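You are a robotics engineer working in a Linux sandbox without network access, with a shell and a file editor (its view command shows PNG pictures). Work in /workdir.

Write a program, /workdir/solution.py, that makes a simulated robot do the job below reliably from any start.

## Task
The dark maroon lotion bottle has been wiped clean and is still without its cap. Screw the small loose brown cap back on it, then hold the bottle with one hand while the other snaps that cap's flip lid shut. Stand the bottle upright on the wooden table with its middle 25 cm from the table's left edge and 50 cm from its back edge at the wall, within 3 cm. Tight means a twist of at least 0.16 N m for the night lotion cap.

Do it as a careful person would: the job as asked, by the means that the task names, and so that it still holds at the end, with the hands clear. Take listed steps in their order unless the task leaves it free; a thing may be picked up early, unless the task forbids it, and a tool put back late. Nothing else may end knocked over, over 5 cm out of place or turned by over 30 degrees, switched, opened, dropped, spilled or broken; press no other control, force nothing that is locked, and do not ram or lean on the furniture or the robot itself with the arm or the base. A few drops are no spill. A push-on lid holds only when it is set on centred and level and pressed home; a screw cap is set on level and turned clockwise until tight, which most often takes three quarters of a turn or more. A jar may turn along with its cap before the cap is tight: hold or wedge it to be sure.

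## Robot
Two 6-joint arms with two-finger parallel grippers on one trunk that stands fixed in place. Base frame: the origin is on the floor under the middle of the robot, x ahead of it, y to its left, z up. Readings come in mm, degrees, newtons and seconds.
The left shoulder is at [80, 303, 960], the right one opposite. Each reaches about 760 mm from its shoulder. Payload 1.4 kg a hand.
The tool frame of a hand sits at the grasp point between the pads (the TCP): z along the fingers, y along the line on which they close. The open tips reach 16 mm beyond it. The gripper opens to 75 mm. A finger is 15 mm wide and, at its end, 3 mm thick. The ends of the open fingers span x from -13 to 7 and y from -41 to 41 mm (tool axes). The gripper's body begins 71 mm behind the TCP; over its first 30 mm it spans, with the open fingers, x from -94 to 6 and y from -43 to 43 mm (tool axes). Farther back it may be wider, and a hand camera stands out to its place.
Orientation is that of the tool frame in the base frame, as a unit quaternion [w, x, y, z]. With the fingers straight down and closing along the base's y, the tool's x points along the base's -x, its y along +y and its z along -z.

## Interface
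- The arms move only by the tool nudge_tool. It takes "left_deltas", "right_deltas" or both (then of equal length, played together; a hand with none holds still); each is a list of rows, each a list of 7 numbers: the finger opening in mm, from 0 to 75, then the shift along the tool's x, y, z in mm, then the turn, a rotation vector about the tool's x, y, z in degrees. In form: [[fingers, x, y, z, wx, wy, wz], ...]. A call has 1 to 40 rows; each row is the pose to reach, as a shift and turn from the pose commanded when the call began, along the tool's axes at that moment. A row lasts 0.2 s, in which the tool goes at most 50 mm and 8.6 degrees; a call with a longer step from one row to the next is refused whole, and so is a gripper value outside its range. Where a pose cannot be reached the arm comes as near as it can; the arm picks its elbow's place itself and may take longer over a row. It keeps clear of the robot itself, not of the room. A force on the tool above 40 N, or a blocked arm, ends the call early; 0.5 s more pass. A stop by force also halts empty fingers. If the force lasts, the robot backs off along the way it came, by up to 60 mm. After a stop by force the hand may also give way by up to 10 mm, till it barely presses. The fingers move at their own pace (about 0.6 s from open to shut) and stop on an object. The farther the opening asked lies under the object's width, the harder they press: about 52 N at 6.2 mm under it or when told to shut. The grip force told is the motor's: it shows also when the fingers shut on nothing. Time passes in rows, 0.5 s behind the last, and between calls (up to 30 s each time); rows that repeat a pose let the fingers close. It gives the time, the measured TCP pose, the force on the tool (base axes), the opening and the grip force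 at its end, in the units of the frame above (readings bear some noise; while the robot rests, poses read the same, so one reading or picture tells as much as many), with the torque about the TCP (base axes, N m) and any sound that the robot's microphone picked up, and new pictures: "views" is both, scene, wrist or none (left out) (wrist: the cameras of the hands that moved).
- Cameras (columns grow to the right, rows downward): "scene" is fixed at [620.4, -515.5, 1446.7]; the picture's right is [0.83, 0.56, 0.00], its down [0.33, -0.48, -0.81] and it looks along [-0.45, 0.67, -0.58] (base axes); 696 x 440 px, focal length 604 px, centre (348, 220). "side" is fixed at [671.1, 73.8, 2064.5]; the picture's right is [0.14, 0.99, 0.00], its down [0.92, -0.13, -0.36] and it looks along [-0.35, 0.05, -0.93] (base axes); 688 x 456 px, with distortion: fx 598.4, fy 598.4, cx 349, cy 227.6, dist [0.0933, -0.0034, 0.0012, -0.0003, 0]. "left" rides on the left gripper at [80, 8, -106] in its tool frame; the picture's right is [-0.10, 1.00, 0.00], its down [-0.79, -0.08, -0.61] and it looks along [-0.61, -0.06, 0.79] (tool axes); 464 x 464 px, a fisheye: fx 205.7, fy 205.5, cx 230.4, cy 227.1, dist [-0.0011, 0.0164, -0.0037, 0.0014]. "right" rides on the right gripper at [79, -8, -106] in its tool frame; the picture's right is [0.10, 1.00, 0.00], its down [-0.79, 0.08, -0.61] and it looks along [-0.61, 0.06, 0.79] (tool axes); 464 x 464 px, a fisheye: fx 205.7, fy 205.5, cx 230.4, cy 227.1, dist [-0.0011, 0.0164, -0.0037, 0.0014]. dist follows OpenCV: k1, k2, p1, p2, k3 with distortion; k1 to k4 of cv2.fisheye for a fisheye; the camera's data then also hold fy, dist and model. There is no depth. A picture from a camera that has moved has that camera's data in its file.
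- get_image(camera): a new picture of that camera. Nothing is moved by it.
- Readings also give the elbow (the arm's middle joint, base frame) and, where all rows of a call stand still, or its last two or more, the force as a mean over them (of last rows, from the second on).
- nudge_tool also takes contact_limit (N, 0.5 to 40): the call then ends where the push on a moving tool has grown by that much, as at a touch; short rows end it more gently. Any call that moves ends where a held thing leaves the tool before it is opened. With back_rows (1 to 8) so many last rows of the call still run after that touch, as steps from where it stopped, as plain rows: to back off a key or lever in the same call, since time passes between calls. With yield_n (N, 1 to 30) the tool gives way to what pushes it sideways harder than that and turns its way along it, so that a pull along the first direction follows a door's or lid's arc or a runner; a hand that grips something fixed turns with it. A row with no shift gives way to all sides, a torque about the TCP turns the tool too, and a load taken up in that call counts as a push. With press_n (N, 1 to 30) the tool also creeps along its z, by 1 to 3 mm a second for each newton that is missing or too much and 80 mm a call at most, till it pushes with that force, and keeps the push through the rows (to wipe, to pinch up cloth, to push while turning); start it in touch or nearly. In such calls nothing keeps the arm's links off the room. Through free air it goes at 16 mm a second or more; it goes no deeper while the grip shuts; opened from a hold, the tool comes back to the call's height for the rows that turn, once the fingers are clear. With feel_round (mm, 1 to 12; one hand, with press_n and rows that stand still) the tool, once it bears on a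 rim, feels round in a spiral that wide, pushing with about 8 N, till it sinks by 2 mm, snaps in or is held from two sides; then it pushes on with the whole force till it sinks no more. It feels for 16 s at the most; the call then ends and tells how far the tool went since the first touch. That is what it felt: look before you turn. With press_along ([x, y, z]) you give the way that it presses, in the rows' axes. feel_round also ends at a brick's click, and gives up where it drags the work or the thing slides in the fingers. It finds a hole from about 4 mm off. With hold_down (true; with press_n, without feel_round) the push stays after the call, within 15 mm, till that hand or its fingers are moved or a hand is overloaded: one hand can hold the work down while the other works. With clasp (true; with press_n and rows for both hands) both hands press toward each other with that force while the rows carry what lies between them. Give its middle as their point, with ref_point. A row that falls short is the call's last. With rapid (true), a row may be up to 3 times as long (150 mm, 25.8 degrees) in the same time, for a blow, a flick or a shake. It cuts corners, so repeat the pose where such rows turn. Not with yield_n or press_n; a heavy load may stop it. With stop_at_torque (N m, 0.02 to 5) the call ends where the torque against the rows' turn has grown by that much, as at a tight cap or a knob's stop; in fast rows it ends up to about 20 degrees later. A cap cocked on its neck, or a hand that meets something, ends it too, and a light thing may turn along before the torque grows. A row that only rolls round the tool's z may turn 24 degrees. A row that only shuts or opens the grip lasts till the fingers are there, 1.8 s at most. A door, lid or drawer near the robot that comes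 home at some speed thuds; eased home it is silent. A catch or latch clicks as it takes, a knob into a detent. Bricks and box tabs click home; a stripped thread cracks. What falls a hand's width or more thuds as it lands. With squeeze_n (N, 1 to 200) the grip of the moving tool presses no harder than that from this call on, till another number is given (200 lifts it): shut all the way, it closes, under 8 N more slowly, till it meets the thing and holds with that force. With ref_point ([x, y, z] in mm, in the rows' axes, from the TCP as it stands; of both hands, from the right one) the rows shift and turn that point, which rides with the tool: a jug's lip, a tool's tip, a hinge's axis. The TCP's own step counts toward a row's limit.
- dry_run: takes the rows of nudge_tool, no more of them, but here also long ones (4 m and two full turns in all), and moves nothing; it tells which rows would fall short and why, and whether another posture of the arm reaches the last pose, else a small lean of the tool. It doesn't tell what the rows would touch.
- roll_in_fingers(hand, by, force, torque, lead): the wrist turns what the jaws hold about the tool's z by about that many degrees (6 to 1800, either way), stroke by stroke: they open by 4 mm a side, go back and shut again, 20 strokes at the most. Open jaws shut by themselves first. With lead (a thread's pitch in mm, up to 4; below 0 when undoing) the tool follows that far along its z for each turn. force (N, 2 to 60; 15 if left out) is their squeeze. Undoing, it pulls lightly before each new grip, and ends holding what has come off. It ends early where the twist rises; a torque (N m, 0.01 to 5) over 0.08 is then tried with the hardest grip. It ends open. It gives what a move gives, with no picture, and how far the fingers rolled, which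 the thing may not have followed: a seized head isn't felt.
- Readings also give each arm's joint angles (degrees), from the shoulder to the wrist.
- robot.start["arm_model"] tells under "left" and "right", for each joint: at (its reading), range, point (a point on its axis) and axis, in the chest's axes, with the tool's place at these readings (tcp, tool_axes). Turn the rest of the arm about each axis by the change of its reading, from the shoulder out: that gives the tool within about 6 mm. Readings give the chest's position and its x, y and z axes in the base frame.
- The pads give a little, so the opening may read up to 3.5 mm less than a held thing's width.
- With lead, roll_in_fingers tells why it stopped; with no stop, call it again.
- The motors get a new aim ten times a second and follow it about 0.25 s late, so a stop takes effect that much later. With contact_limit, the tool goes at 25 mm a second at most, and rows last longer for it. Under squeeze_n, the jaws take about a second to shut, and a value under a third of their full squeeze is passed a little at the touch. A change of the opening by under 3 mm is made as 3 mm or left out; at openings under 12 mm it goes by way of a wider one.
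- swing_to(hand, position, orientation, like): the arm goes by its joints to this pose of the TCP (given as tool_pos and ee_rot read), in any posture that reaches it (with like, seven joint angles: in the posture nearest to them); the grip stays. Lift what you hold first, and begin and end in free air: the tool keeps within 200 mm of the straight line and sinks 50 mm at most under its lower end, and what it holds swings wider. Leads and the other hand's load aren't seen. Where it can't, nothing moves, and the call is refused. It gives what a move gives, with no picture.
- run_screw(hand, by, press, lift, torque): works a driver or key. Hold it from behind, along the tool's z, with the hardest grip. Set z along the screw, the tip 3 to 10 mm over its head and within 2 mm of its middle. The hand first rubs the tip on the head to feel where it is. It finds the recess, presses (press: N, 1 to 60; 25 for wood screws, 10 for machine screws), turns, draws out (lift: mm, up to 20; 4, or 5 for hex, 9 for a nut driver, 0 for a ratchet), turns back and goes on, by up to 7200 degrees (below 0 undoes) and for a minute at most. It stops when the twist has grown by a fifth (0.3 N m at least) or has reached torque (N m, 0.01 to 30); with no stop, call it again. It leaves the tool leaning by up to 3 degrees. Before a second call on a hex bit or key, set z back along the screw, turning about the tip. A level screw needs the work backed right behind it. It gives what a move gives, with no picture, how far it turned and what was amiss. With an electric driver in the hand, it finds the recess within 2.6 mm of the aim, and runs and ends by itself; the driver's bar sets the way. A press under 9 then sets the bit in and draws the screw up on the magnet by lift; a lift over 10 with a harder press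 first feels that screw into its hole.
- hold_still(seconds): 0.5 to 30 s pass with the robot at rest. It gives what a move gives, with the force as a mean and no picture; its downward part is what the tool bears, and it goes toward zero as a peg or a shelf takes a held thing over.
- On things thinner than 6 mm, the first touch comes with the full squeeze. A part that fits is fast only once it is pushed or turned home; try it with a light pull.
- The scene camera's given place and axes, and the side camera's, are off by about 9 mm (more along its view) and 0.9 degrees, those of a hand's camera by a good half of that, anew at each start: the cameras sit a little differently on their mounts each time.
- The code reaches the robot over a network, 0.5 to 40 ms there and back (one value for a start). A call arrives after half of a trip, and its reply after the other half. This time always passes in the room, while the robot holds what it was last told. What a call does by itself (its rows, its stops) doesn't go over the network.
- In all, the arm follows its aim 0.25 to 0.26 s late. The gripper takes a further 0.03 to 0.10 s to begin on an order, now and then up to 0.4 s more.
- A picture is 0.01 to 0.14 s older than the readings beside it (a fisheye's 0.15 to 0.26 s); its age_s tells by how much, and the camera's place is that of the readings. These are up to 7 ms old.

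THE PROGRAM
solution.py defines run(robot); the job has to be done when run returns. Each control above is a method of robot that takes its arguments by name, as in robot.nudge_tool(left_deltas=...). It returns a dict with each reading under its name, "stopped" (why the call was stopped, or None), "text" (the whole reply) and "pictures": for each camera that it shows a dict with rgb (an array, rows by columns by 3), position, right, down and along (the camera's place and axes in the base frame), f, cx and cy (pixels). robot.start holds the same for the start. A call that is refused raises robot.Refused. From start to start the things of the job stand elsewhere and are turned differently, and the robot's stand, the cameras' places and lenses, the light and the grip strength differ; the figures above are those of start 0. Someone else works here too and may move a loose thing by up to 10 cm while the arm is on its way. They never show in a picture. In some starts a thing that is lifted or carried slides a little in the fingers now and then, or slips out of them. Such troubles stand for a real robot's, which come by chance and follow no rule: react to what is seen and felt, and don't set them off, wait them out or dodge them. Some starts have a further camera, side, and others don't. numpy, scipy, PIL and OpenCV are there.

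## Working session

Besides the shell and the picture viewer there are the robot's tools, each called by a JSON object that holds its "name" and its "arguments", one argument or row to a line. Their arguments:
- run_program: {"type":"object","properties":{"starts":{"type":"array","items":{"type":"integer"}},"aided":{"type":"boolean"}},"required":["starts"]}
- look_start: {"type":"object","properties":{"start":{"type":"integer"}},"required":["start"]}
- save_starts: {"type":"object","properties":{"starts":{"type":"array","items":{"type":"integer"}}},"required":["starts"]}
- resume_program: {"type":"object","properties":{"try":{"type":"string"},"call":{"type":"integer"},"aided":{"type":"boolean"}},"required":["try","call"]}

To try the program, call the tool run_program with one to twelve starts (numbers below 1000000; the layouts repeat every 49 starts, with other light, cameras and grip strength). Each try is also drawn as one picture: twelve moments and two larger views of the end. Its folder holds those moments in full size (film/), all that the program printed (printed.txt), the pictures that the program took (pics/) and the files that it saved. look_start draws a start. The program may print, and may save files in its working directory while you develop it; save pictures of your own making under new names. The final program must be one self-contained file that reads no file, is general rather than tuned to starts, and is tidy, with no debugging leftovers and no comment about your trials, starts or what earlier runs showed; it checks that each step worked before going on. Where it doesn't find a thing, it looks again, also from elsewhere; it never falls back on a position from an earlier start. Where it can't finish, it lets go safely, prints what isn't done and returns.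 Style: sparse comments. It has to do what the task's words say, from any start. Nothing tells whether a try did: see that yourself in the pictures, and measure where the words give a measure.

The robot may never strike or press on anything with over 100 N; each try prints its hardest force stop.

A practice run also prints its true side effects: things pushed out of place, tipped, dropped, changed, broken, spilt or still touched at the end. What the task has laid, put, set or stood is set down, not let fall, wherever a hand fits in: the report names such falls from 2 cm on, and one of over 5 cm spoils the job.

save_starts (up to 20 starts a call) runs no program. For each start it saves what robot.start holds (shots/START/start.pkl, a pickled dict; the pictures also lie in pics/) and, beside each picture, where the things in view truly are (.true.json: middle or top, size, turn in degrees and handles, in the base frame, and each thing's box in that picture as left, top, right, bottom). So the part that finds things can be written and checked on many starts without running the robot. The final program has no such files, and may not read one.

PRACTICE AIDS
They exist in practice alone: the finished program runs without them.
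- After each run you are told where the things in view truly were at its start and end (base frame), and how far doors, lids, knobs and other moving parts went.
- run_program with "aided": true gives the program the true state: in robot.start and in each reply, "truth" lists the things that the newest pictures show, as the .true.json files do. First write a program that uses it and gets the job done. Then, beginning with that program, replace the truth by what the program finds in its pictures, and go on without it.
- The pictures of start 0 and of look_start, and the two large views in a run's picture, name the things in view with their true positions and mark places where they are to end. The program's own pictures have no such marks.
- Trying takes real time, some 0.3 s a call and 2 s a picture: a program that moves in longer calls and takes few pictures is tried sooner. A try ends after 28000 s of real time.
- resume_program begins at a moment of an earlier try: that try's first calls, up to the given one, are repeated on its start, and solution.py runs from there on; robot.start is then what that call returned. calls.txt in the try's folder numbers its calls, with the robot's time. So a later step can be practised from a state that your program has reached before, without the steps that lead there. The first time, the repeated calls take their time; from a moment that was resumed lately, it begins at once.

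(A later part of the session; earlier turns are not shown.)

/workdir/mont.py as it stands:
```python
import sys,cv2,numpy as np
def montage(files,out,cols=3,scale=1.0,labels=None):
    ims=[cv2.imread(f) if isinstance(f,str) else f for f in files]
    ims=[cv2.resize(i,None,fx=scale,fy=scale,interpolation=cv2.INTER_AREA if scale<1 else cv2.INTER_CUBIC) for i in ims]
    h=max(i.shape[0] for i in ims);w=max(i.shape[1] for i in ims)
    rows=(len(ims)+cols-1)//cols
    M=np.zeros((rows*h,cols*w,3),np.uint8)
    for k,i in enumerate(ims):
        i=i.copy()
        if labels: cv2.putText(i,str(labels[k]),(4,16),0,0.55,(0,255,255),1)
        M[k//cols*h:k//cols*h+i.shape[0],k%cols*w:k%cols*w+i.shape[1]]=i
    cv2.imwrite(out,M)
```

View /workdir/v/a.png

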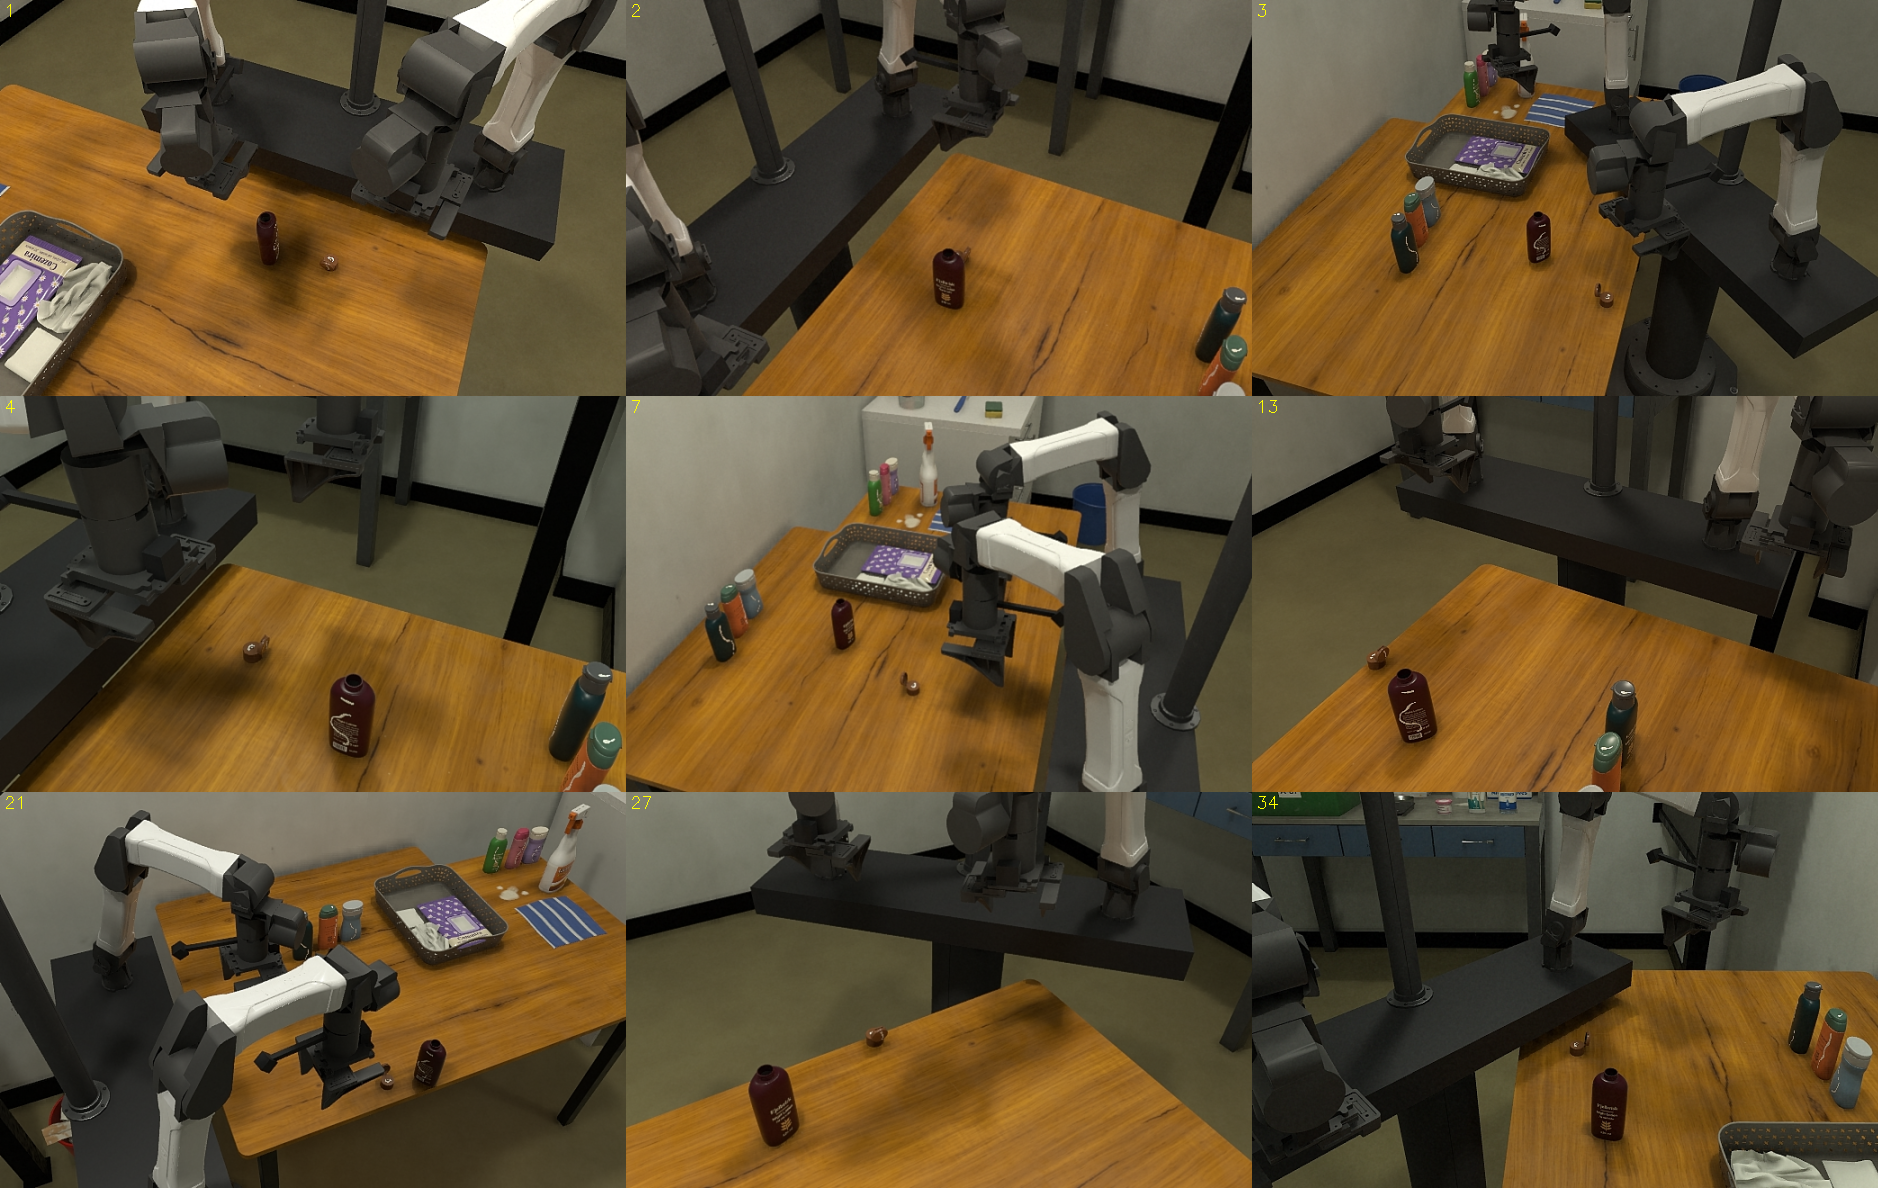

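View /workdir/v/b.png

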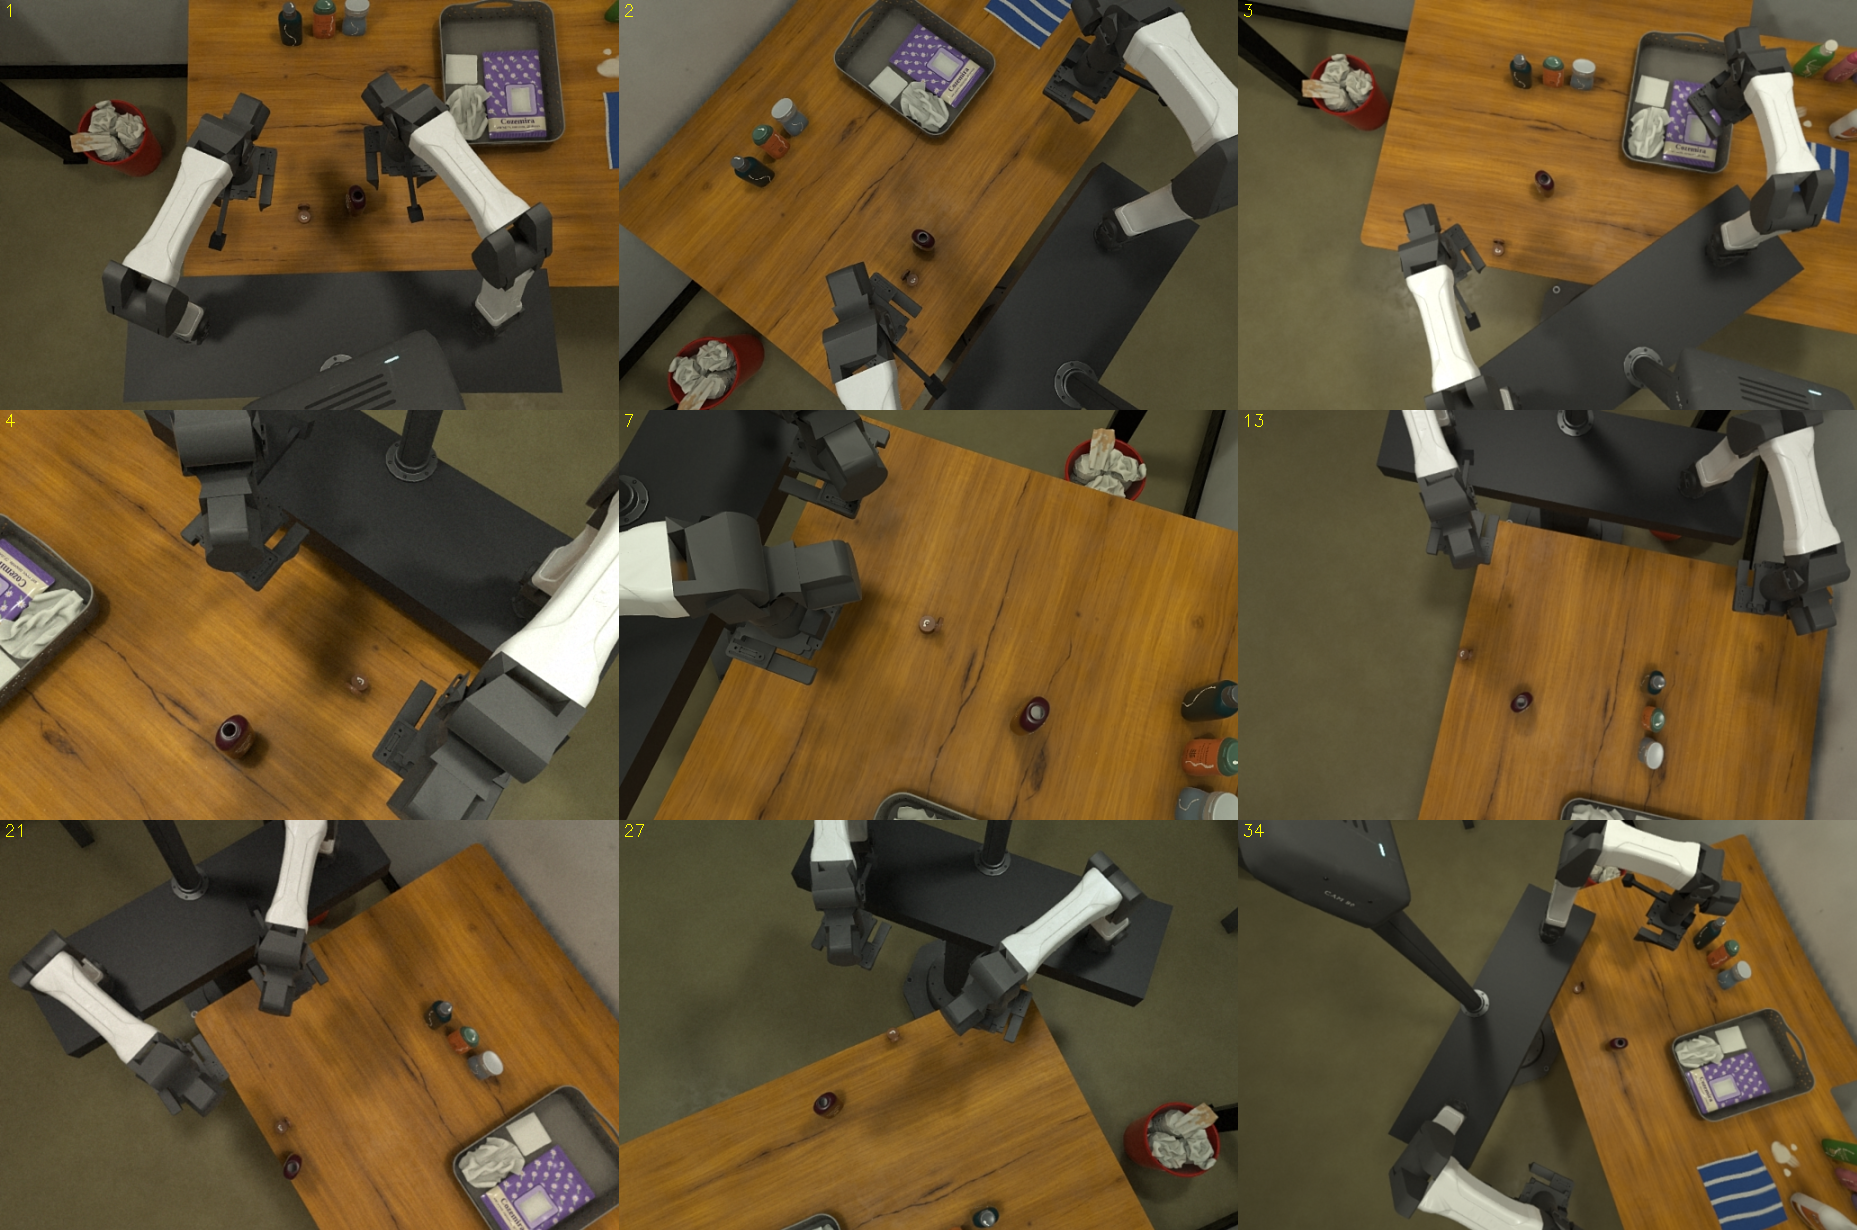

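View /workdir/v/c.png

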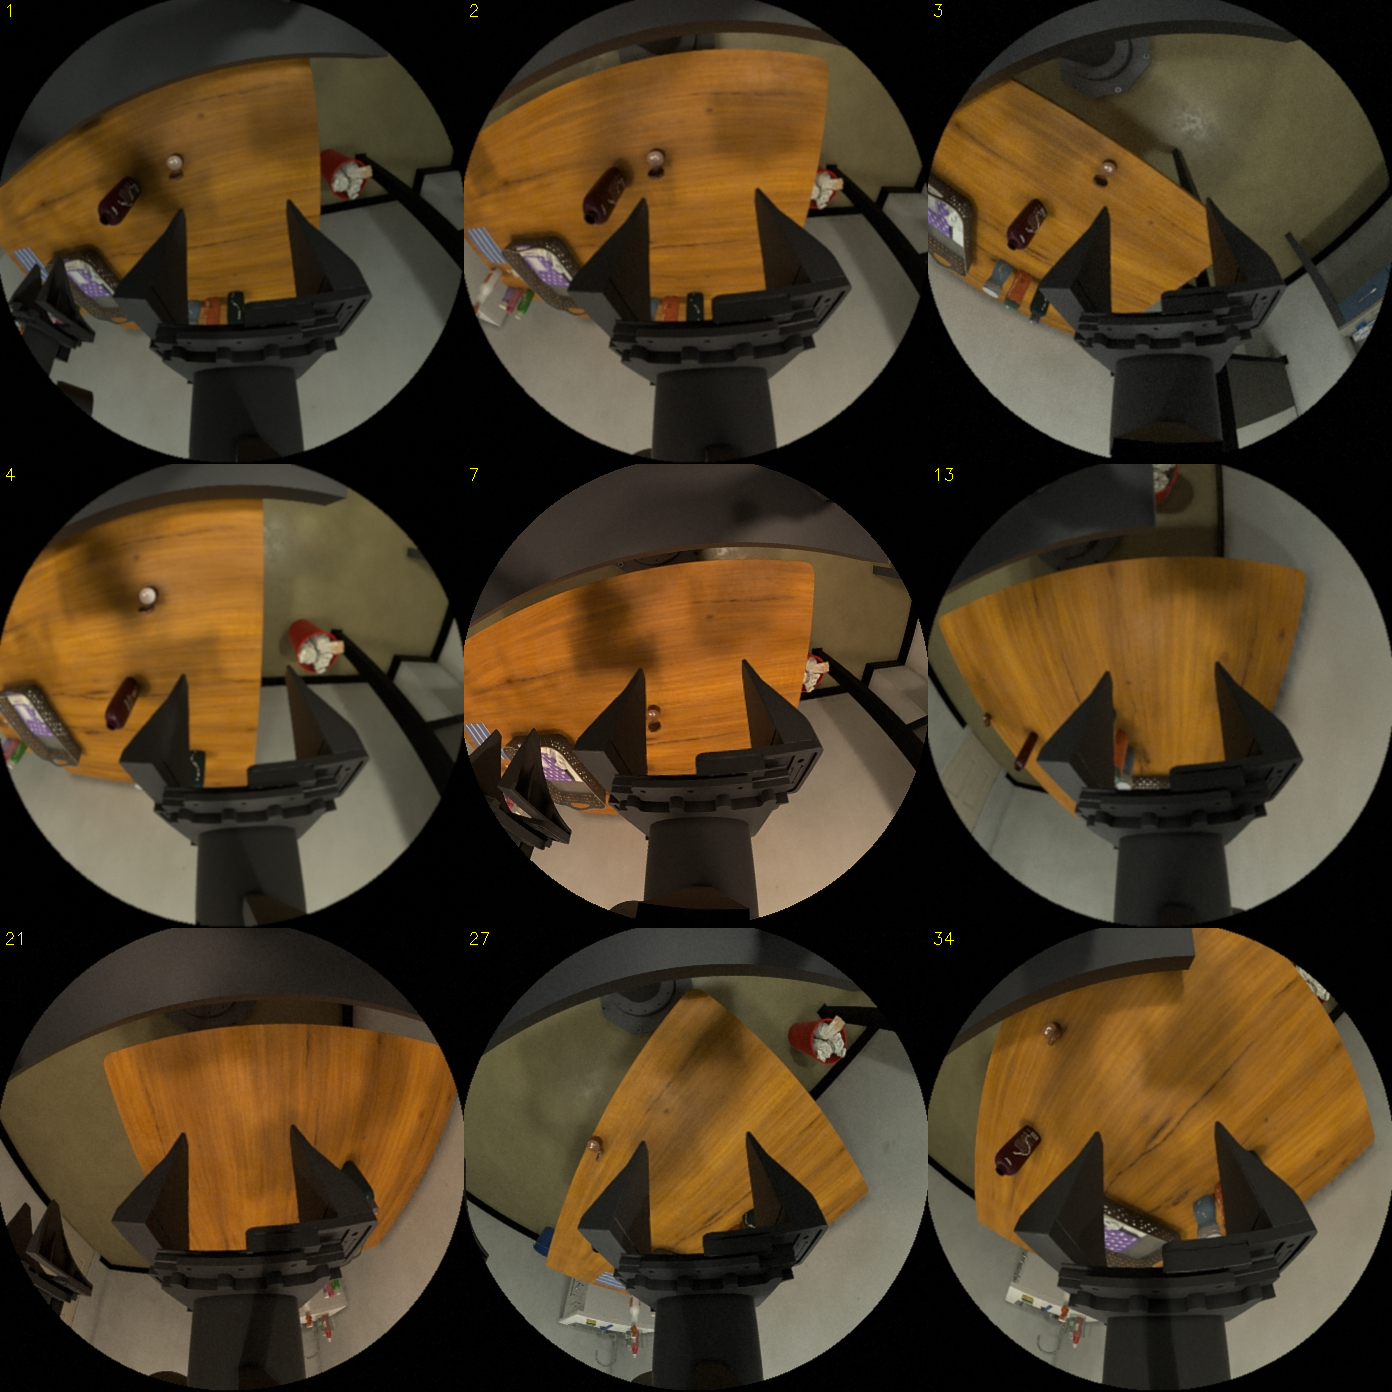

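```bash
cd /workdir && cat > cam.py <<'E'
import numpy as np, cv2, pickle, json, glob
from scipy.spatial.transform import Rotation as Rot
class Cam:
    def __init__(s,p):
        s.rgb=p.get('rgb'); s.p=np.array(p['position'],float)
        R=np.array([p['right'],p['down'],p['along']],float).T
        u,_,v=np.linalg.svd(R); s.R=u@v
        s.fx=p['f']; s.fy=p.get('fy',p['f']); s.cx=p['cx']; s.cy=p['cy']
        s.model=p.get('model'); s.d=np.array(p.get('dist',np.zeros(5)),float)
    def proj(s,P):
        q=(np.asarray(P,float)-s.p)@s.R
        x,y,z=q[...,0],q[...,1],q[...,2]
        if s.model=='fisheye':
            r=np.hypot(x,y)+1e-9; t=np.arctan2(r,z); t2=t*t; k=s.d
            m=t*(1+t2*(k[0]+t2*(k[1]+t2*(k[2]+t2*k[3]))))/r
            a,b=x*m,y*m
        else:
            z=np.maximum(z,1e-3); a,b=x/z,y/z; r2=np.minimum(a*a+b*b,2); k=s.d
            m=1+r2*(k[0]+r2*(k[1]+r2*k[4]))
            a,b=a*m+2*k[2]*a*b+k[3]*(r2+2*a*a),b*m+k[2]*(r2+2*b*b)+2*k[3]*a*b
        return np.stack([a*s.fx+s.cx,b*s.fy+s.cy],-1)
def load(s):
    d=pickle.load(open(f'shots/{s}/start.pkl','rb'));T={}
    for f in glob.glob(f'shots/{s}/pics/*.true.json'):
        for t in json.load(open(f))['things']: T[t['name']]=t
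    return d,T
E
python3 -c "
from cam import *
from mont import *
ims=[]
for s,c in [(0,'side'),(3,'side'),(21,'side'),(21,'scene'),(13,'side'),(34,'side')]:
    d,T=load(s);t=T['wooden table'];a=np.radians(t['yaw']);u=np.array([np.cos(a),np.sin(a),0]);v=np.array([-np.sin(a),np.cos(a),0])
    U,V=np.meshgrid(np.arange(-750,750,2.5),np.arange(650,-500,-2.5))
    P=np.array(t['top'])+U[...,None]*u+V[...,None]*v
    C=Cam(d['pictures'][c]);uv=C.proj(P).astype(np.float32)
    im=cv2.remap(C.rgb[...,::-1].copy(),uv[...,0],uv[...,1],cv2.INTER_LINEAR)
    f=lambda a,b:(int((a+750)/2.5),int((650-b)/2.5))
    cv2.rectangle(im,f(-620,362),f(620,-362),(0,255,0),1)
    cv2.line(im,f(-630,503),f(0,503),(255,0,255),1);cv2.circle(im,f(-380,3),3,(0,255,0),-1)
    ims.append(im)
montage(ims,'v/a.png',3)
ims=[]
for s,c in [(4,'scene'),(13,'scene'),(27,'scene'),(3,'scene'),(4,'side'),(2,'left')]:
    d,T=load(s)
    tt={t['name']:t for t in json.load(open(f'shots/{s}/pics/000_{c}.true.json'))['things']}
    for n,r in (('night lotion cap',24),('night lotion bottle',56)):
        b=tt[n]['box'];x,y=(b[0]+b[2])//2,(b[1]+b[3])//2
        im=cv2.getRectSubPix(d['pictures'][c]['rgb'][...,::-1].copy(),(2*r,2*r),(x,y))
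        ims.append(cv2.resize(im,(300,300),interpolation=cv2.INTER_CUBIC))
montage(ims,'v/b.png',6)
"
```

```text
(no output)
```

View /workdir/v/a.png

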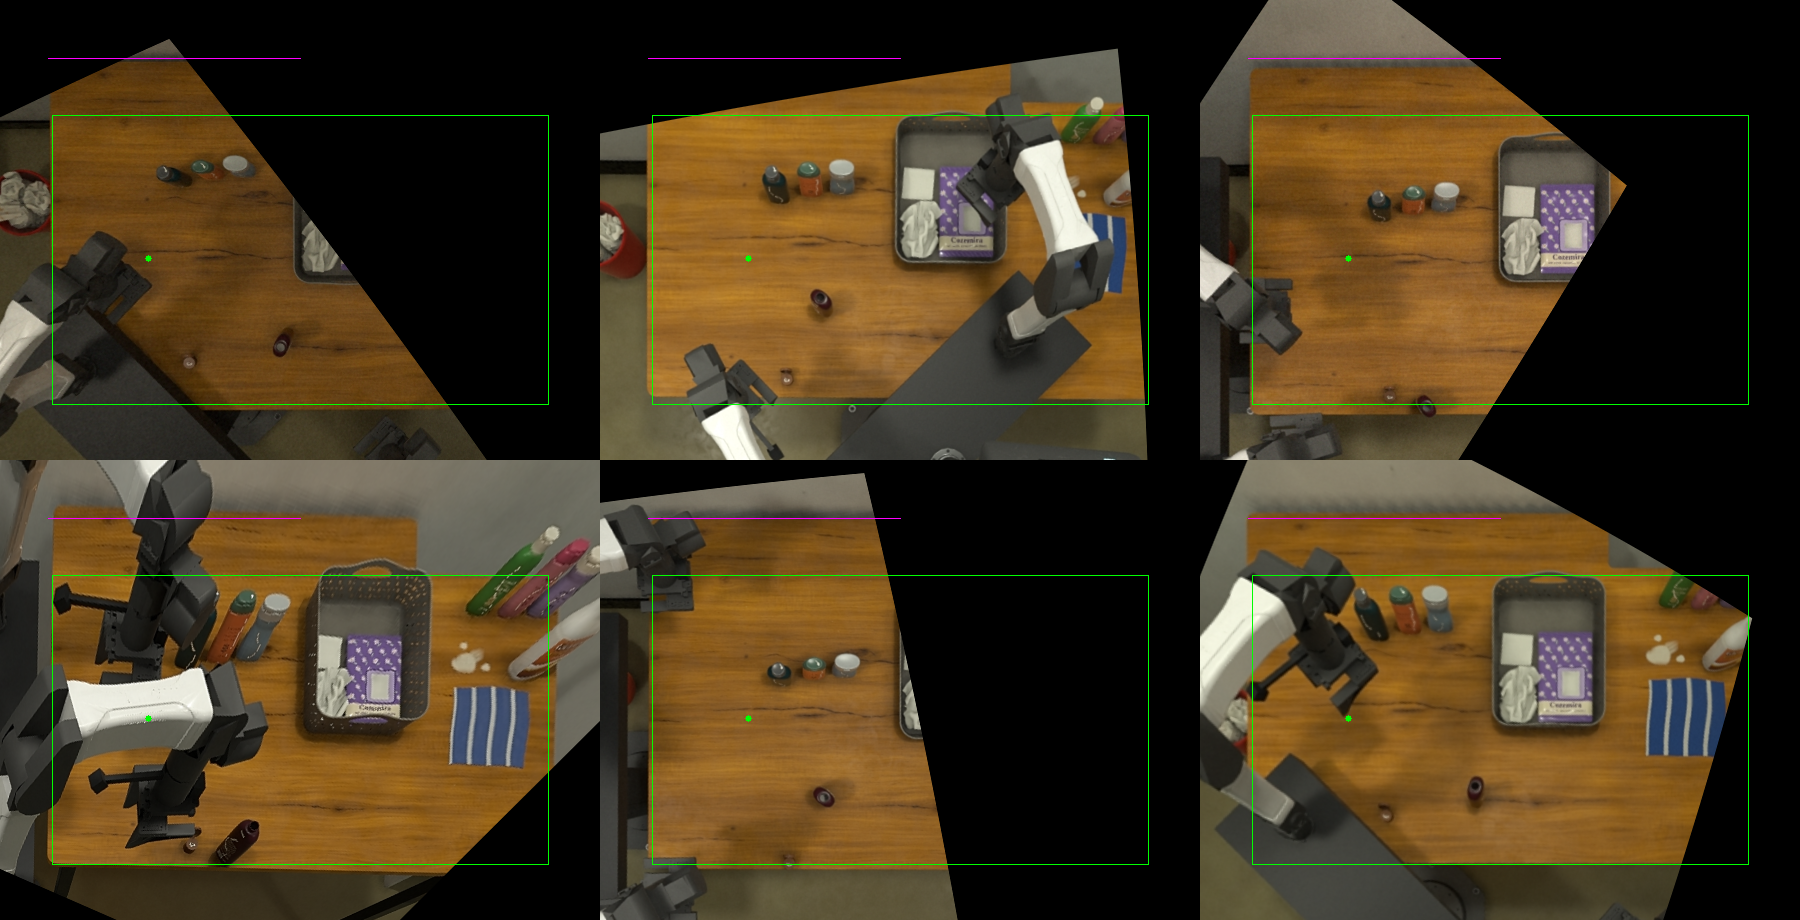

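View /workdir/v/b.png

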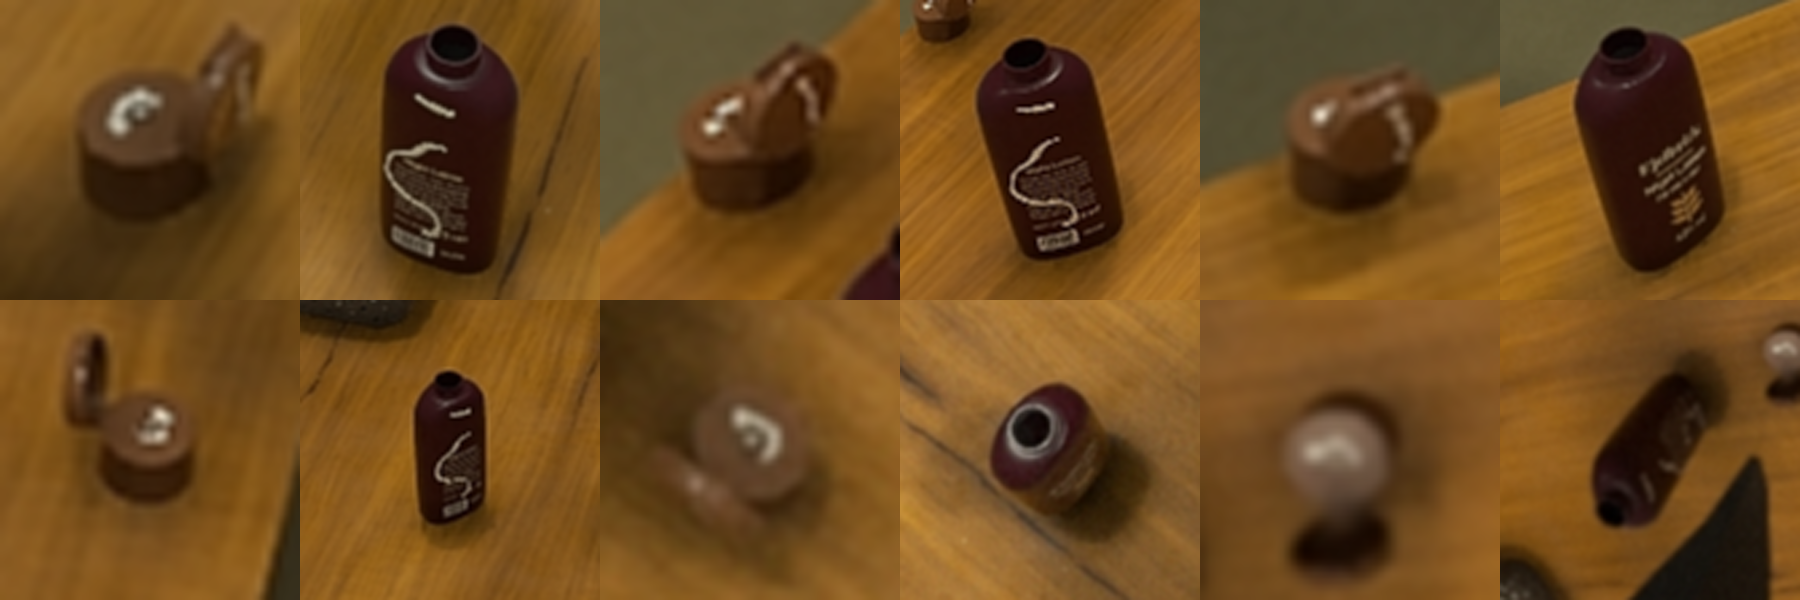

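{"name": "look_start", "arguments": {
  "start": 21
}}

```text
t: 0.0
left_tool_pos: [270.1, 47.7, 991.9]
left_ee_rot: [0.006, 0.002, 1.0, -0.002]
left_ft_force: [-0.2, 0.2, -0.3]
left_ft_torque: [0.02, -0.01, 0.01]
left_grip_width: 75.0
left_finger_force: 0.1
left_joint angles: [45.0, 18.6, 0.0, 80.0, 80.8, 90.3, 44.8]
left_elbow: [134.0, 225.8, 1210.1]
right_tool_pos: [335.1, -207.3, 991.0]
right_ee_rot: [0.001, 0.0, 1.0, 0.004]
right_ft_force: [0.2, -0.6, 0.1]
right_ft_torque: [0.0, -0.02, -0.03]
right_grip_width: 75.0
right_finger_force: 0.1
right_joint angles: [15.9, 13.0, 0.0, 87.5, 79.3, 89.5, 15.9]
right_elbow: [136.0, -277.8, 1217.0]
chest position: [-0.0, -0.0, 960.0]
chest axes: [[1.0, 0.0, 0.0], [0.0, 1.0, 0.0], [0.0, 0.0, 1.0]]
pictures: runs/004_start21/pics/000_scene.png, runs/004_start21/pics/000_right.png, runs/004_start21/pics/000_left.png, runs/004_start21/pics/000_side.png
```

```bash
cd /workdir && python3 -c "
from mont import *
montage(['runs/004_start21/pics/000_side.png'],'v/a.png',1)
"
```

```text
(no output)
```

View /workdir/v/a.png

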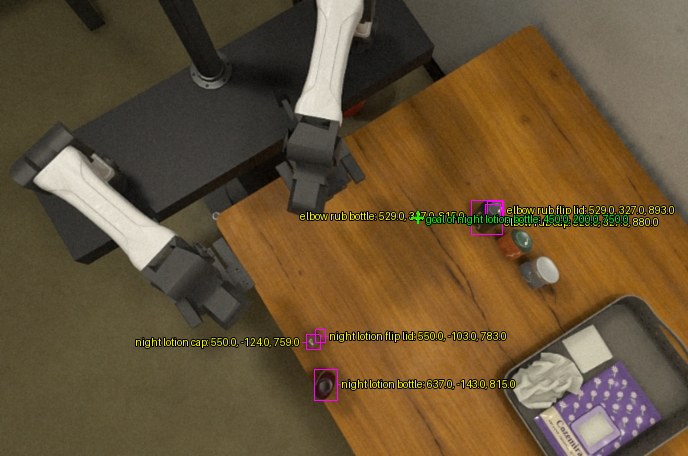

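```bash
cd /workdir && cat > kin.py <<'E'
import numpy as np
from scipy.spatial.transform import Rotation as Rot
def unit(v):
    v=np.asarray(v,float); return v/np.linalg.norm(v)
def rot(axis,deg):
    return Rot.from_rotvec(unit(axis)*np.radians(deg)).as_matrix()
def rotvec(R):
    return np.degrees(Rot.from_matrix(R).as_rotvec())
def ortho(M):
    u,_,v=np.linalg.svd(np.asarray(M,float)); return u@v
def pose_R(az,pitch,camera_up=False):
    """fingers point along azimuth az, pitch below horizontal; closing direction level"""
    a,p=np.radians([az,pitch])
    z=np.array([np.cos(a)*np.cos(p),np.sin(a)*np.cos(p),-np.sin(p)])
    y=np.array([-np.sin(a),np.cos(a),0.])*(-1 if camera_up else 1)
    return np.column_stack([np.cross(y,z),y,z])
class Kin:
    J=[0,1,3,4,5,6]
    def __init__(s,m,chest):
        s.at=np.array(m['at'])[s.J]; s.rng=np.array(m['range'])[s.J]
        s.pt=np.array(m['point'])[s.J]+chest; s.ax=np.array([unit(m['axis'][j]) for j in s.J])
        s.tcp=np.array(m['tcp'])+chest; s.R=ortho(np.array(m['tool_axes']).T)
    def fk(s,q,full=False):
        R=np.eye(3);t=np.zeros(3);P=[];A=[]
        M=Rot.from_rotvec(s.ax*np.radians(q-s.at)[:,None]).as_matrix()
        for i in range(6):
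            P.append(R@s.pt[i]+t);A.append(R@s.ax[i])
            t=t+R@(s.pt[i]-M[i]@s.pt[i]);R=R@M[i]
        if full: return R@s.tcp+t,R@s.R,np.array(P),np.array(A)
        return R@s.tcp+t,R@s.R
    def ik(s,p,R,q,margin=0,n=40):
        q=np.array(q,float)
        for _ in range(n):
            c,C,P,A=s.fk(q,True)
            e=np.r_[p-c,200*Rot.from_matrix(R@C.T).as_rotvec()]
            if np.abs(e).max()<0.05: break
            Jm=np.vstack([np.cross(A,c-P).T,200*A.T])
            d=np.degrees(np.linalg.solve(Jm.T@Jm+25*np.eye(6),Jm.T@e))
            d*=min(1,25/np.abs(d).max())
            q=np.clip(q+d,s.rng[:,0]+margin,s.rng[:,1]-margin)
        return q,np.linalg.norm(e)
E
python3 -c "
from cam import *;from kin import *
np.set_printoptions(precision=0,suppress=True,linewidth=200)
d,T=load(1)
K={h:Kin(d['arm_model'][h],np.array(d['chest position'])) for h in ('left','right')}
def best(k,p,R):
    r=[]
    for q0 in ([0,30,90,60,90,0],[0,50,80,60,20,90],[0,50,80,60,160,90],[0,50,80,60,20,-90],[0,50,80,60,160,-90],[0,60,60,-20,90,0]):
        q,e=k.ik(p,R,q0)
        if e<0.5: r.append(q)
    return r[0] if r else None
for P in ([450,0,840],[400,-100,840],[550,100,840]):
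  for pitch in (5,15):
    print(P,pitch)
    for az in range(-180,180,15):
        q=best(K['right'],np.array(P,float),pose_R(az,pitch,True))
        if q is not None: print('   ',az,q,K['right'].fk(q,True)[2][[2,3]].ravel())
print('vertical reach')
for z in (770,890,960):
  for r in range(150,760,25):
    q=best(K['right'],np.array([60+r,-300,z],float),pose_R(0,90))
    if q is not None: print(r,end=' ')
  print()
"
```

```text
[450, 0, 840] 5
    -30 [  58.   66.   88.    2.  174. -115.] [ 199.  -80. 1069.  287.   59.  878.]
    105 [ 17.  65.  88.   0.   6. 116.] [ 308. -222. 1070.  463. -173.  877.]
[450, 0, 840] 15
    -30 [ 58.  63.  82.  28. 165. -98.] [ 195.  -83. 1080.  296.   78.  914.]
    105 [17. 63. 82. 27. 15. 98.] [ 304. -225. 1080.  485. -169.  914.]
[400, -100, 840] 5
[400, -100, 840] 15
    -45 [ 56.  63.  87.  66. 162. -54.] [ 203.  -89. 1081.  302.   57.  901.]
    -30 [  56.   47.  120.   -1.  165. -104.] [ 179. -122. 1138.  241.  -29.  912.]
    90 [  5.  47. 122.  -6.  16. 108.] [ 272. -283. 1140.  378. -274.  911.]
    105 [ 5. 62. 89. 63. 18. 56.] [ 311. -278. 1085.  484. -263.  903.]
[550, 100, 840] 5
[550, 100, 840] 15
vertical reach
150 175 200 225 250 275 300 325 350 375 400 425 450 475 
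150 175 200 225 250 275 300 325 350 375 400 425 450 
150 175 200 225 250 275 300 325 350 375 400 
```

```bash
cd /workdir && cat > base0.py <<'E'
import cv2, time
def quat_R(q):
    return Rot.from_quat([q[1],q[2],q[3],q[0]]).as_matrix()
def R_quat(R):
    x,y,z,w=Rot.from_matrix(R).as_quat(); return [w,x,y,z]
np.set_printoptions(precision=1,suppress=True,linewidth=200)
class X:
    def __init__(s,robot):
        s.r=robot; s.last=robot.start
        s.K={h:Kin(MODEL[h],np.array(robot.start['chest position'])) for h in ('left','right')}
        s.cmd={h:s.meas(h) for h in s.K}; s.g={h:75 for h in s.K}
    def meas(s,h): return np.array(s.last[h+'_tool_pos']),quat_R(s.last[h+'_ee_rot'])
    def q(s,h): return np.array(s.last[h+'_joint angles'])[Kin.J]
    def rows(s,h,poses,g=None):
        p0,R0=s.cmd[h]
        return [[float(s.g[h] if g is None else g),*map(float,R0.T@(p-p0)),*map(float,rotvec(R0.T@R))] for p,R in poses]
    def line(s,h,p,R,v=35,w=7):
        p0,R0=s.cmd[h]; rv=rotvec(R0.T@R)
        n=max(1,int(np.ceil(max(np.linalg.norm(p-p0)/v,np.linalg.norm(rv)/w))))
        return [(p0+(p-p0)*k/n,R0@Rot.from_rotvec(np.radians(rv)*k/n).as_matrix()) for k in range(1,n+1)]
    def play(s,h,poses,g=None,**kw):
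        if g is not None: s.g[h]=g
        for i in range(0,len(poses),40):
            ps=poses[i:i+40]
            s.last=s.r.nudge_tool(**{h+'_deltas':s.rows(h,ps)},**kw); s.cmd[h]=ps[-1]
        s.rep(h)
    def rep(s,h):
        p,R=s.meas(h);pc,Rc=s.cmd[h]
        print(h,'t',s.last['t'],'p',p,'err',p-pc,rotvec(R@Rc.T),'q',s.q(h),'F',s.last[h+'_ft_force'],s.last[h+'_ft_torque'],'g',s.last[h+'_grip_width'],s.last['stopped'] or '')
    def go(s,h,p,R,g=None,v=35,w=7,hold=0,**kw):
        L=s.line(h,np.array(p,float),R,v,w); s.play(h,L+[L[-1]]*hold,g,**kw)
    def swing(s,h,p,R,q):
        s.last=s.r.swing_to(hand=h,position=list(map(float,p)),orientation=R_quat(R),like=[q[0],q[1],0,*q[2:]]); s.cmd[h]=(np.array(p,float),R); s.rep(h)
    def ik(s,h,p,R):
        for q0 in ([0,30,90,60,90,0],[0,50,80,60,20,90],[0,50,80,60,160,90],[0,50,80,60,20,-90],[0,50,80,60,160,-90],[0,60,60,-20,90,0]):
            q,e=s.K[h].ik(np.array(p,float),R,q0)
            if e<0.5: return q
E
cat > mk.sh <<'E'
#!/bin/bash
python3 - "$@" <<'P'
import sys,pickle
d=pickle.load(open('/workdir/shots/0/start.pkl','rb'))
s=open('/workdir/kin.py').read()+'\nMODEL='+repr(d['arm_model'])+'\n'+open('/workdir/base0.py').read()+'\n'+open(sys.argv[1]).read()
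open('/workdir/solution.py','w').write(s)
P
E
chmod +x mk.sh; cat > e1.py <<'E'
def run(robot):
    x=X(robot)
    for h in x.K:
        p,R=x.K[h].fk(x.q(h)); print('fk err',p-x.meas(h)[0],rotvec(R@x.meas(h)[1].T))
    x.go('left',[330,330,990],pose_R(0,90)); print(x.last['text'])
    P=np.array([380,30,820.])
    R=pose_R(-28,20,True); q=x.ik('right',P+[0,0,100],R); print(q)
    x.swing('right',P+[0,0,100],R,q); print(x.last['text'])
    x.go('right',P+[0,0,20],R,g=35,v=20)
    x.go('right',P,R,v=10,views='both')
    x.go('left',[380,30,980],pose_R(-40,90))
    x.go('left',[380,30,890],pose_R(-40,90),g=30,v=20,views='both')
    robot.get_image(camera='right');robot.get_image(camera='side')
    for a in (-150,70):
        L=x.line('left',np.array([380,30,890.]),pose_R(a,90))
        r=robot.dry_run(left_deltas=x.rows('left',L)); print(r['text'], r.keys())
    for a in (-85,-130,-85,-40,5,50,5,-40):
        x.go('left',[380,30,890],pose_R(a,90),**({'views':'both'} if a in(-130,50) else {}))
        if a in (-130,50): robot.get_image(camera='right')
    x.rep('right')
E
./mk.sh e1.py
```

```text
(no output)
```

{"name": "run_program", "arguments": {
  "starts": [44],
  "aided": true
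}}

```text
start 44: the program ran to its end; ended at 25 s after 20 calls; force stops 0; side effects: none; picture: runs/005_start44/film.png
truly, at the start (base frame, mm): night lotion bottle middle [740.0, -110.0, 815.0], turned 79.0 degrees; night lotion flip lid middle [553.0, 50.0, 783.0], turned to 100.0 degrees (shut 0.0, open 150.0); wooden table top [547.0, -230.0, 750.0], turned -90.0 degrees; night lotion cap middle [532.0, 50.0, 759.0], turned -90.0 degrees; crumpled wet wipe middle [594.0, -276.0, 762.0], its own corners [[528.0, -237.0, 778.0], [560.0, -313.0, 753.0], [630.0, -330.0, 770.0], [619.0, -233.0, 753.0]], 54% lying open
truly, at the end (base frame, mm): night lotion bottle middle [740.0, -110.0, 815.0], turned 79.0 degrees; night lotion flip lid middle [553.0, 50.0, 783.0], turned to 100.0 degrees (shut 0.0, open 150.0); wooden table top [547.0, -230.0, 750.0], turned -90.0 degrees; night lotion cap middle [532.0, 50.0, 759.0], turned -90.0 degrees; crumpled wet wipe middle [594.0, -276.0, 762.0], its own corners [[528.0, -237.0, 778.0], [560.0, -313.0, 753.0], [630.0, -330.0, 770.0], [619.0, -233.0, 753.0]], 54% lying open; folded wet wipe middle [708.0, -270.0, 755.0], its own corners [[675.0, -232.0, 753.0], [674.0, -232.0, 753.0], [675.0, -233.0, 754.0], [676.0, -233.0, 754.0]], 27% lying open
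truly, parts that move: night lotion flip lid turns from 0 (shut) to 150 (open) degrees: 100 at the start, 100 to 100 on the way, 100 at the end
t_ft_torque: [0.06, 0.08, -0.06]
right_grip_width: 75.0
right_finger_force: 0.1
right_joint angles: [67.9, 53.7, 0.0, 74.9, 66.3, 158.8, -73.8]
right_elbow: [148.1, -84.1, 1115.8]
chest position: [0.0, -0.0, 960.0]
chest axes: [[1.0, 0.0001, 0.0], [-0.0001, 1.0, 0.0], [0.0, 0.0, 1.0]]
right t 4.4 p [377.3  29.7 845.2] err [-2.7 -0.3  5.2] [0.9 0.2 0.2] q [ 67.9  62.9  76.4  55.2 158.8 -73.9] F [-0.5, -6.2, 3.2] [0.03, 0.02, 0.01] g 35.1 
right t 5.3 p [377.6  29.3 825.3] err [-2.4 -0.7  5.3] [0.5 0.2 0.2] q [ 67.9  65.7  75.8  53.1 158.8 -74. ] F [-0.7, -5.6, 3.3] [-0.01, 0.04, -0.03] g 35.1 
left t 7.5 p [370.4  72.3 981.8] err [-9.6 42.3  1.8] [-0.6 -0.3  5.7] q [36.  37.2 54.6 87.6 89.7  1.7] F [-7.7, 5.9, -4.0] [-0.07, 0.0, -0.01] g 75.0 
left t 9.0 p [374.6  69.2 895.1] err [-5.4 39.2  5.1] [-0.9 -0.7  5.8] q [36.  37.2 74.3 67.4 89.7  1.7] F [-0.1, -0.3, 2.1] [0.0, 0.05, 0.05] g 30.3 
every row is in reach dict_keys(['stopped', 'text', 'every row is in reach', 'truth', 'pictures'])
every row is in reach dict_keys(['stopped', 'text', 'every row is in reach', 'truth', 'pictures'])
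left t 11.1 p [372.6  72.2 886.7] err [-7.4 42.2 -3.3] [0.1 0.4 6.1] q [ 40.1  35.7  78.9  65.7  89.8 -38.9] F [5.5, -4.7, 0.4] [0.03, 0.02, 0.09] g 30.3 
left t 13.0 p [376.4  68.3 888.8] err [-3.6 38.3 -1.2] [-0.7 -0.4  6.3] q [ 42.5  29.   88.8  61.3  89.8 -81.1] F [6.9, -5.1, 0.3] [-0.02, 0.18, 0.09] g 30.0 
left t 14.9 p [371.9  70.8 891.5] err [-8.1 40.8  1.5] [-0.5 -0.6  4.9] q [ 40.5  34.3  79.9  65.   90.  -39.7] F [-4.2, 3.4, -0.6] [-0.02, 0.02, -0.06] g 30.3 
left t 16.9 p [371.4  71.8 892.2] err [-8.6 41.8  2.2] [-0.4 -0.5  5.1] q [36.  36.8 75.8 66.8 89.9  1.1] F [-4.1, 2.1, -1.7] [-0.01, 0.02, -0.05] g 30.3 
left t 18.8 p [371.7  71.3 886.2] err [-8.3 41.3 -3.8] [0.2 0.4 5.2] q [31.9 35.3 79.8 65.3 89.9 42.1] F [5.3, -3.4, -0.1] [0.04, 0.07, -0.03] g 30.3 
left t 20.7 p [372.4  70.9 887. ] err [-7.6 40.9 -3. ] [-0.   0.1  5.2] q [29.7 28.4 90.3 61.5 89.9 84.9] F [6.8, -4.5, -0.4] [0.01, 0.05, -0.09] g 30.3 
left t 22.7 p [372.8  72.8 891.9] err [-7.2 42.8  1.9] [-0.3 -0.5  6. ] q [31.6 34.  80.4 65.1 89.9 42.5] F [-2.8, 2.6, 0.2] [0.03, -0.02, 0.08] g 30.3 
left t 24.7 p [372.   72.6 892.3] err [-8.  42.6  2.3] [-0.3 -0.1  6.1] q [35.8 37.1 75.2 67.4 89.9  2. ] F [-7.1, 5.1, -1.4] [0.04, -0.08, 0.08] g 30.3 
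right t 24.7 p [378.2  30.1 825.9] err [-1.8  0.1  5.9] [0.5 0.1 0.2] q [ 67.9  65.9  75.5  53.1 159.  -74.1] F [-0.8, -2.5, 2.8] [0.06, 0.21, 0.0] g 35.1
```

```bash
cd /workdir; cut -c1-250 runs/005_start44/printed.txt | grep -v '^\(left\|right\)_\|^chest' | head -20; cat runs/005_start44/calls.txt | cut -c1-200 | head -22; ls runs/005_start44 runs/005_start44/*/
```

```text
fk err [0.2 0.3 0.1] [-0.1 -0.   0.1]
fk err [ 0.1 -0.  -0.3] [-0.1 -0.  -0. ]
left t 1.8 p [326.4 329.8 992. ] err [-3.6 -0.2  2. ] [ 0.2 -0.2  0.2] q [-5.4  8.5 92.7 78.7 90.2 -5.3] F [-4.5, -1.3, -2.2] [0.01, -0.01, 0.1] g 75.0 
t: 1.8
left joints allow a turn about the tool's z of: [120.0, -130.0]
[ 67.7  54.4  74.5  66.3 159.2 -73.9]
right t 3.1 p [378.   30.2 922.4] err [-2.   0.2  2.4] [0.5 0.3 0.2] q [ 67.9  53.7  74.9  66.3 158.8 -73.8] F [-0.1, 0.5, 1.5] [0.06, 0.08, -0.06] g 75.0 
t: 3.1
right t 4.4 p [377.3  29.7 845.2] err [-2.7 -0.3  5.2] [0.9 0.2 0.2] q [ 67.9  62.9  76.4  55.2 158.8 -73.9] F [-0.5, -6.2, 3.2] [0.03, 0.02, 0.01] g 35.1 
right t 5.3 p [377.6  29.3 825.3] err [-2.4 -0.7  5.3] [0.5 0.2 0.2] q [ 67.9  65.7  75.8  53.1 158.8 -74. ] F [-0.7, -5.6, 3.3] [-0.01, 0.04, -0.03] g 35.1 
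left t 7.5 p [370.4  72.3 981.8] err [-9.6 42.3  1.8] [-0.6 -0.3  5.7] q [36.  37.2 54.6 87.6 89.7  1.7] F [-7.7, 5.9, -4.0] [-0.07, 0.0, -0.01] g 75.0 
left t 9.0 p [374.6  69.2 895.1] err [-5.4 39.2  5.1] [-0.9 -0.7  5.8] q [36.  37.2 74.3 67.4 89.7  1.7] F [-0.1, -0.3, 2.1] [0.0, 0.05, 0.05] g 30.3 
every row is in reach dict_keys(['stopped', 'text', 'every row is in reach', 'truth', 'pictures'])
every row is in reach dict_keys(['stopped', 'text', 'every row is in reach', 'truth', 'pictures'])
left t 11.1 p [372.6  72.2 886.7] err [-7.4 42.2 -3.3] [0.1 0.4 6.1] q [ 40.1  35.7  78.9  65.7  89.8 -38.9] F [5.5, -4.7, 0.4] [0.03, 0.02, 0.09] g 30.3 
left t 13.0 p [376.4  68.3 888.8] err [-3.6 38.3 -1.2] [-0.7 -0.4  6.3] q [ 42.5  29.   88.8  61.3  89.8 -81.1] F [6.9, -5.1, 0.3] [-0.02, 0.18, 0.09] g 30.0 
left t 14.9 p [371.9  70.8 891.5] err [-8.1 40.8  1.5] [-0.5 -0.6  4.9] q [ 40.5  34.3  79.9  65.   90.  -39.7] F [-4.2, 3.4, -0.6] [-0.02, 0.02, -0.06] g 30.3 
left t 16.9 p [371.4  71.8 892.2] err [-8.6 41.8  2.2] [-0.4 -0.5  5.1] q [36.  36.8 75.8 66.8 89.9  1.1] F [-4.1, 2.1, -1.7] [-0.01, 0.02, -0.05] g 30.3 
left t 18.8 p [371.7  71.3 886.2] err [-8.3 41.3 -3.8] [0.2 0.4 5.2] q [31.9 35.3 79.8 65.3 89.9 42.1] F [5.3, -3.4, -0.1] [0.04, 0.07, -0.03] g 30.3 
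left t 20.7 p [372.4  70.9 887. ] err [-7.6 40.9 -3. ] [-0.   0.1  5.2] q [29.7 28.4 90.3 61.5 89.9 84.9] F [6.8, -4.5, -0.4] [0.01, 0.05, -0.09] g 30.3 
1 1.8 s nudge_tool
2 3.1 s swing_to
3 4.4 s nudge_tool
4 5.3 s nudge_tool
5 7.5 s nudge_tool
6 9.0 s nudge_tool
7 9.0 s get_image
8 9.0 s get_image
9 9.1 s dry_run
10 9.1 s dry_run
11 11.1 s nudge_tool
12 13.0 s nudge_tool
13 13.0 s get_image
14 14.9 s nudge_tool
15 16.9 s nudge_tool
16 18.8 s nudge_tool
17 20.7 s nudge_tool
18 20.7 s get_image
19 22.7 s nudge_tool
20 24.7 s nudge_tool
runs/005_start44:
calls.txt
film
film.png
pics
printed.txt
solution.py

runs/005_start44/film/:
00_0s.png
01_5s.png
02_5s.png
03_9s.png
04_9s.png
05_13s.png
06_13s.png
07_19s.png
08_19s.png
09_21s.png
10_21s.png
11_25s.png

runs/005_start44/pics/:
000_left.json
000_left.png
000_right.json
000_right.png
000_scene.json
000_scene.png
000_side.json
000_side.png
004_right.json
004_right.png
004_scene.json
004_scene.png
006_left.json
006_left.png
006_scene.json
006_scene.png
007_right.json
007_right.png
008_side.json
008_side.png
012_left.json
012_left.png
012_scene.json
012_scene.png
013_right.json
013_right.png
018_left.json
018_left.png
018_scene.json
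018_scene.png
019_right.json
019_right.png
```

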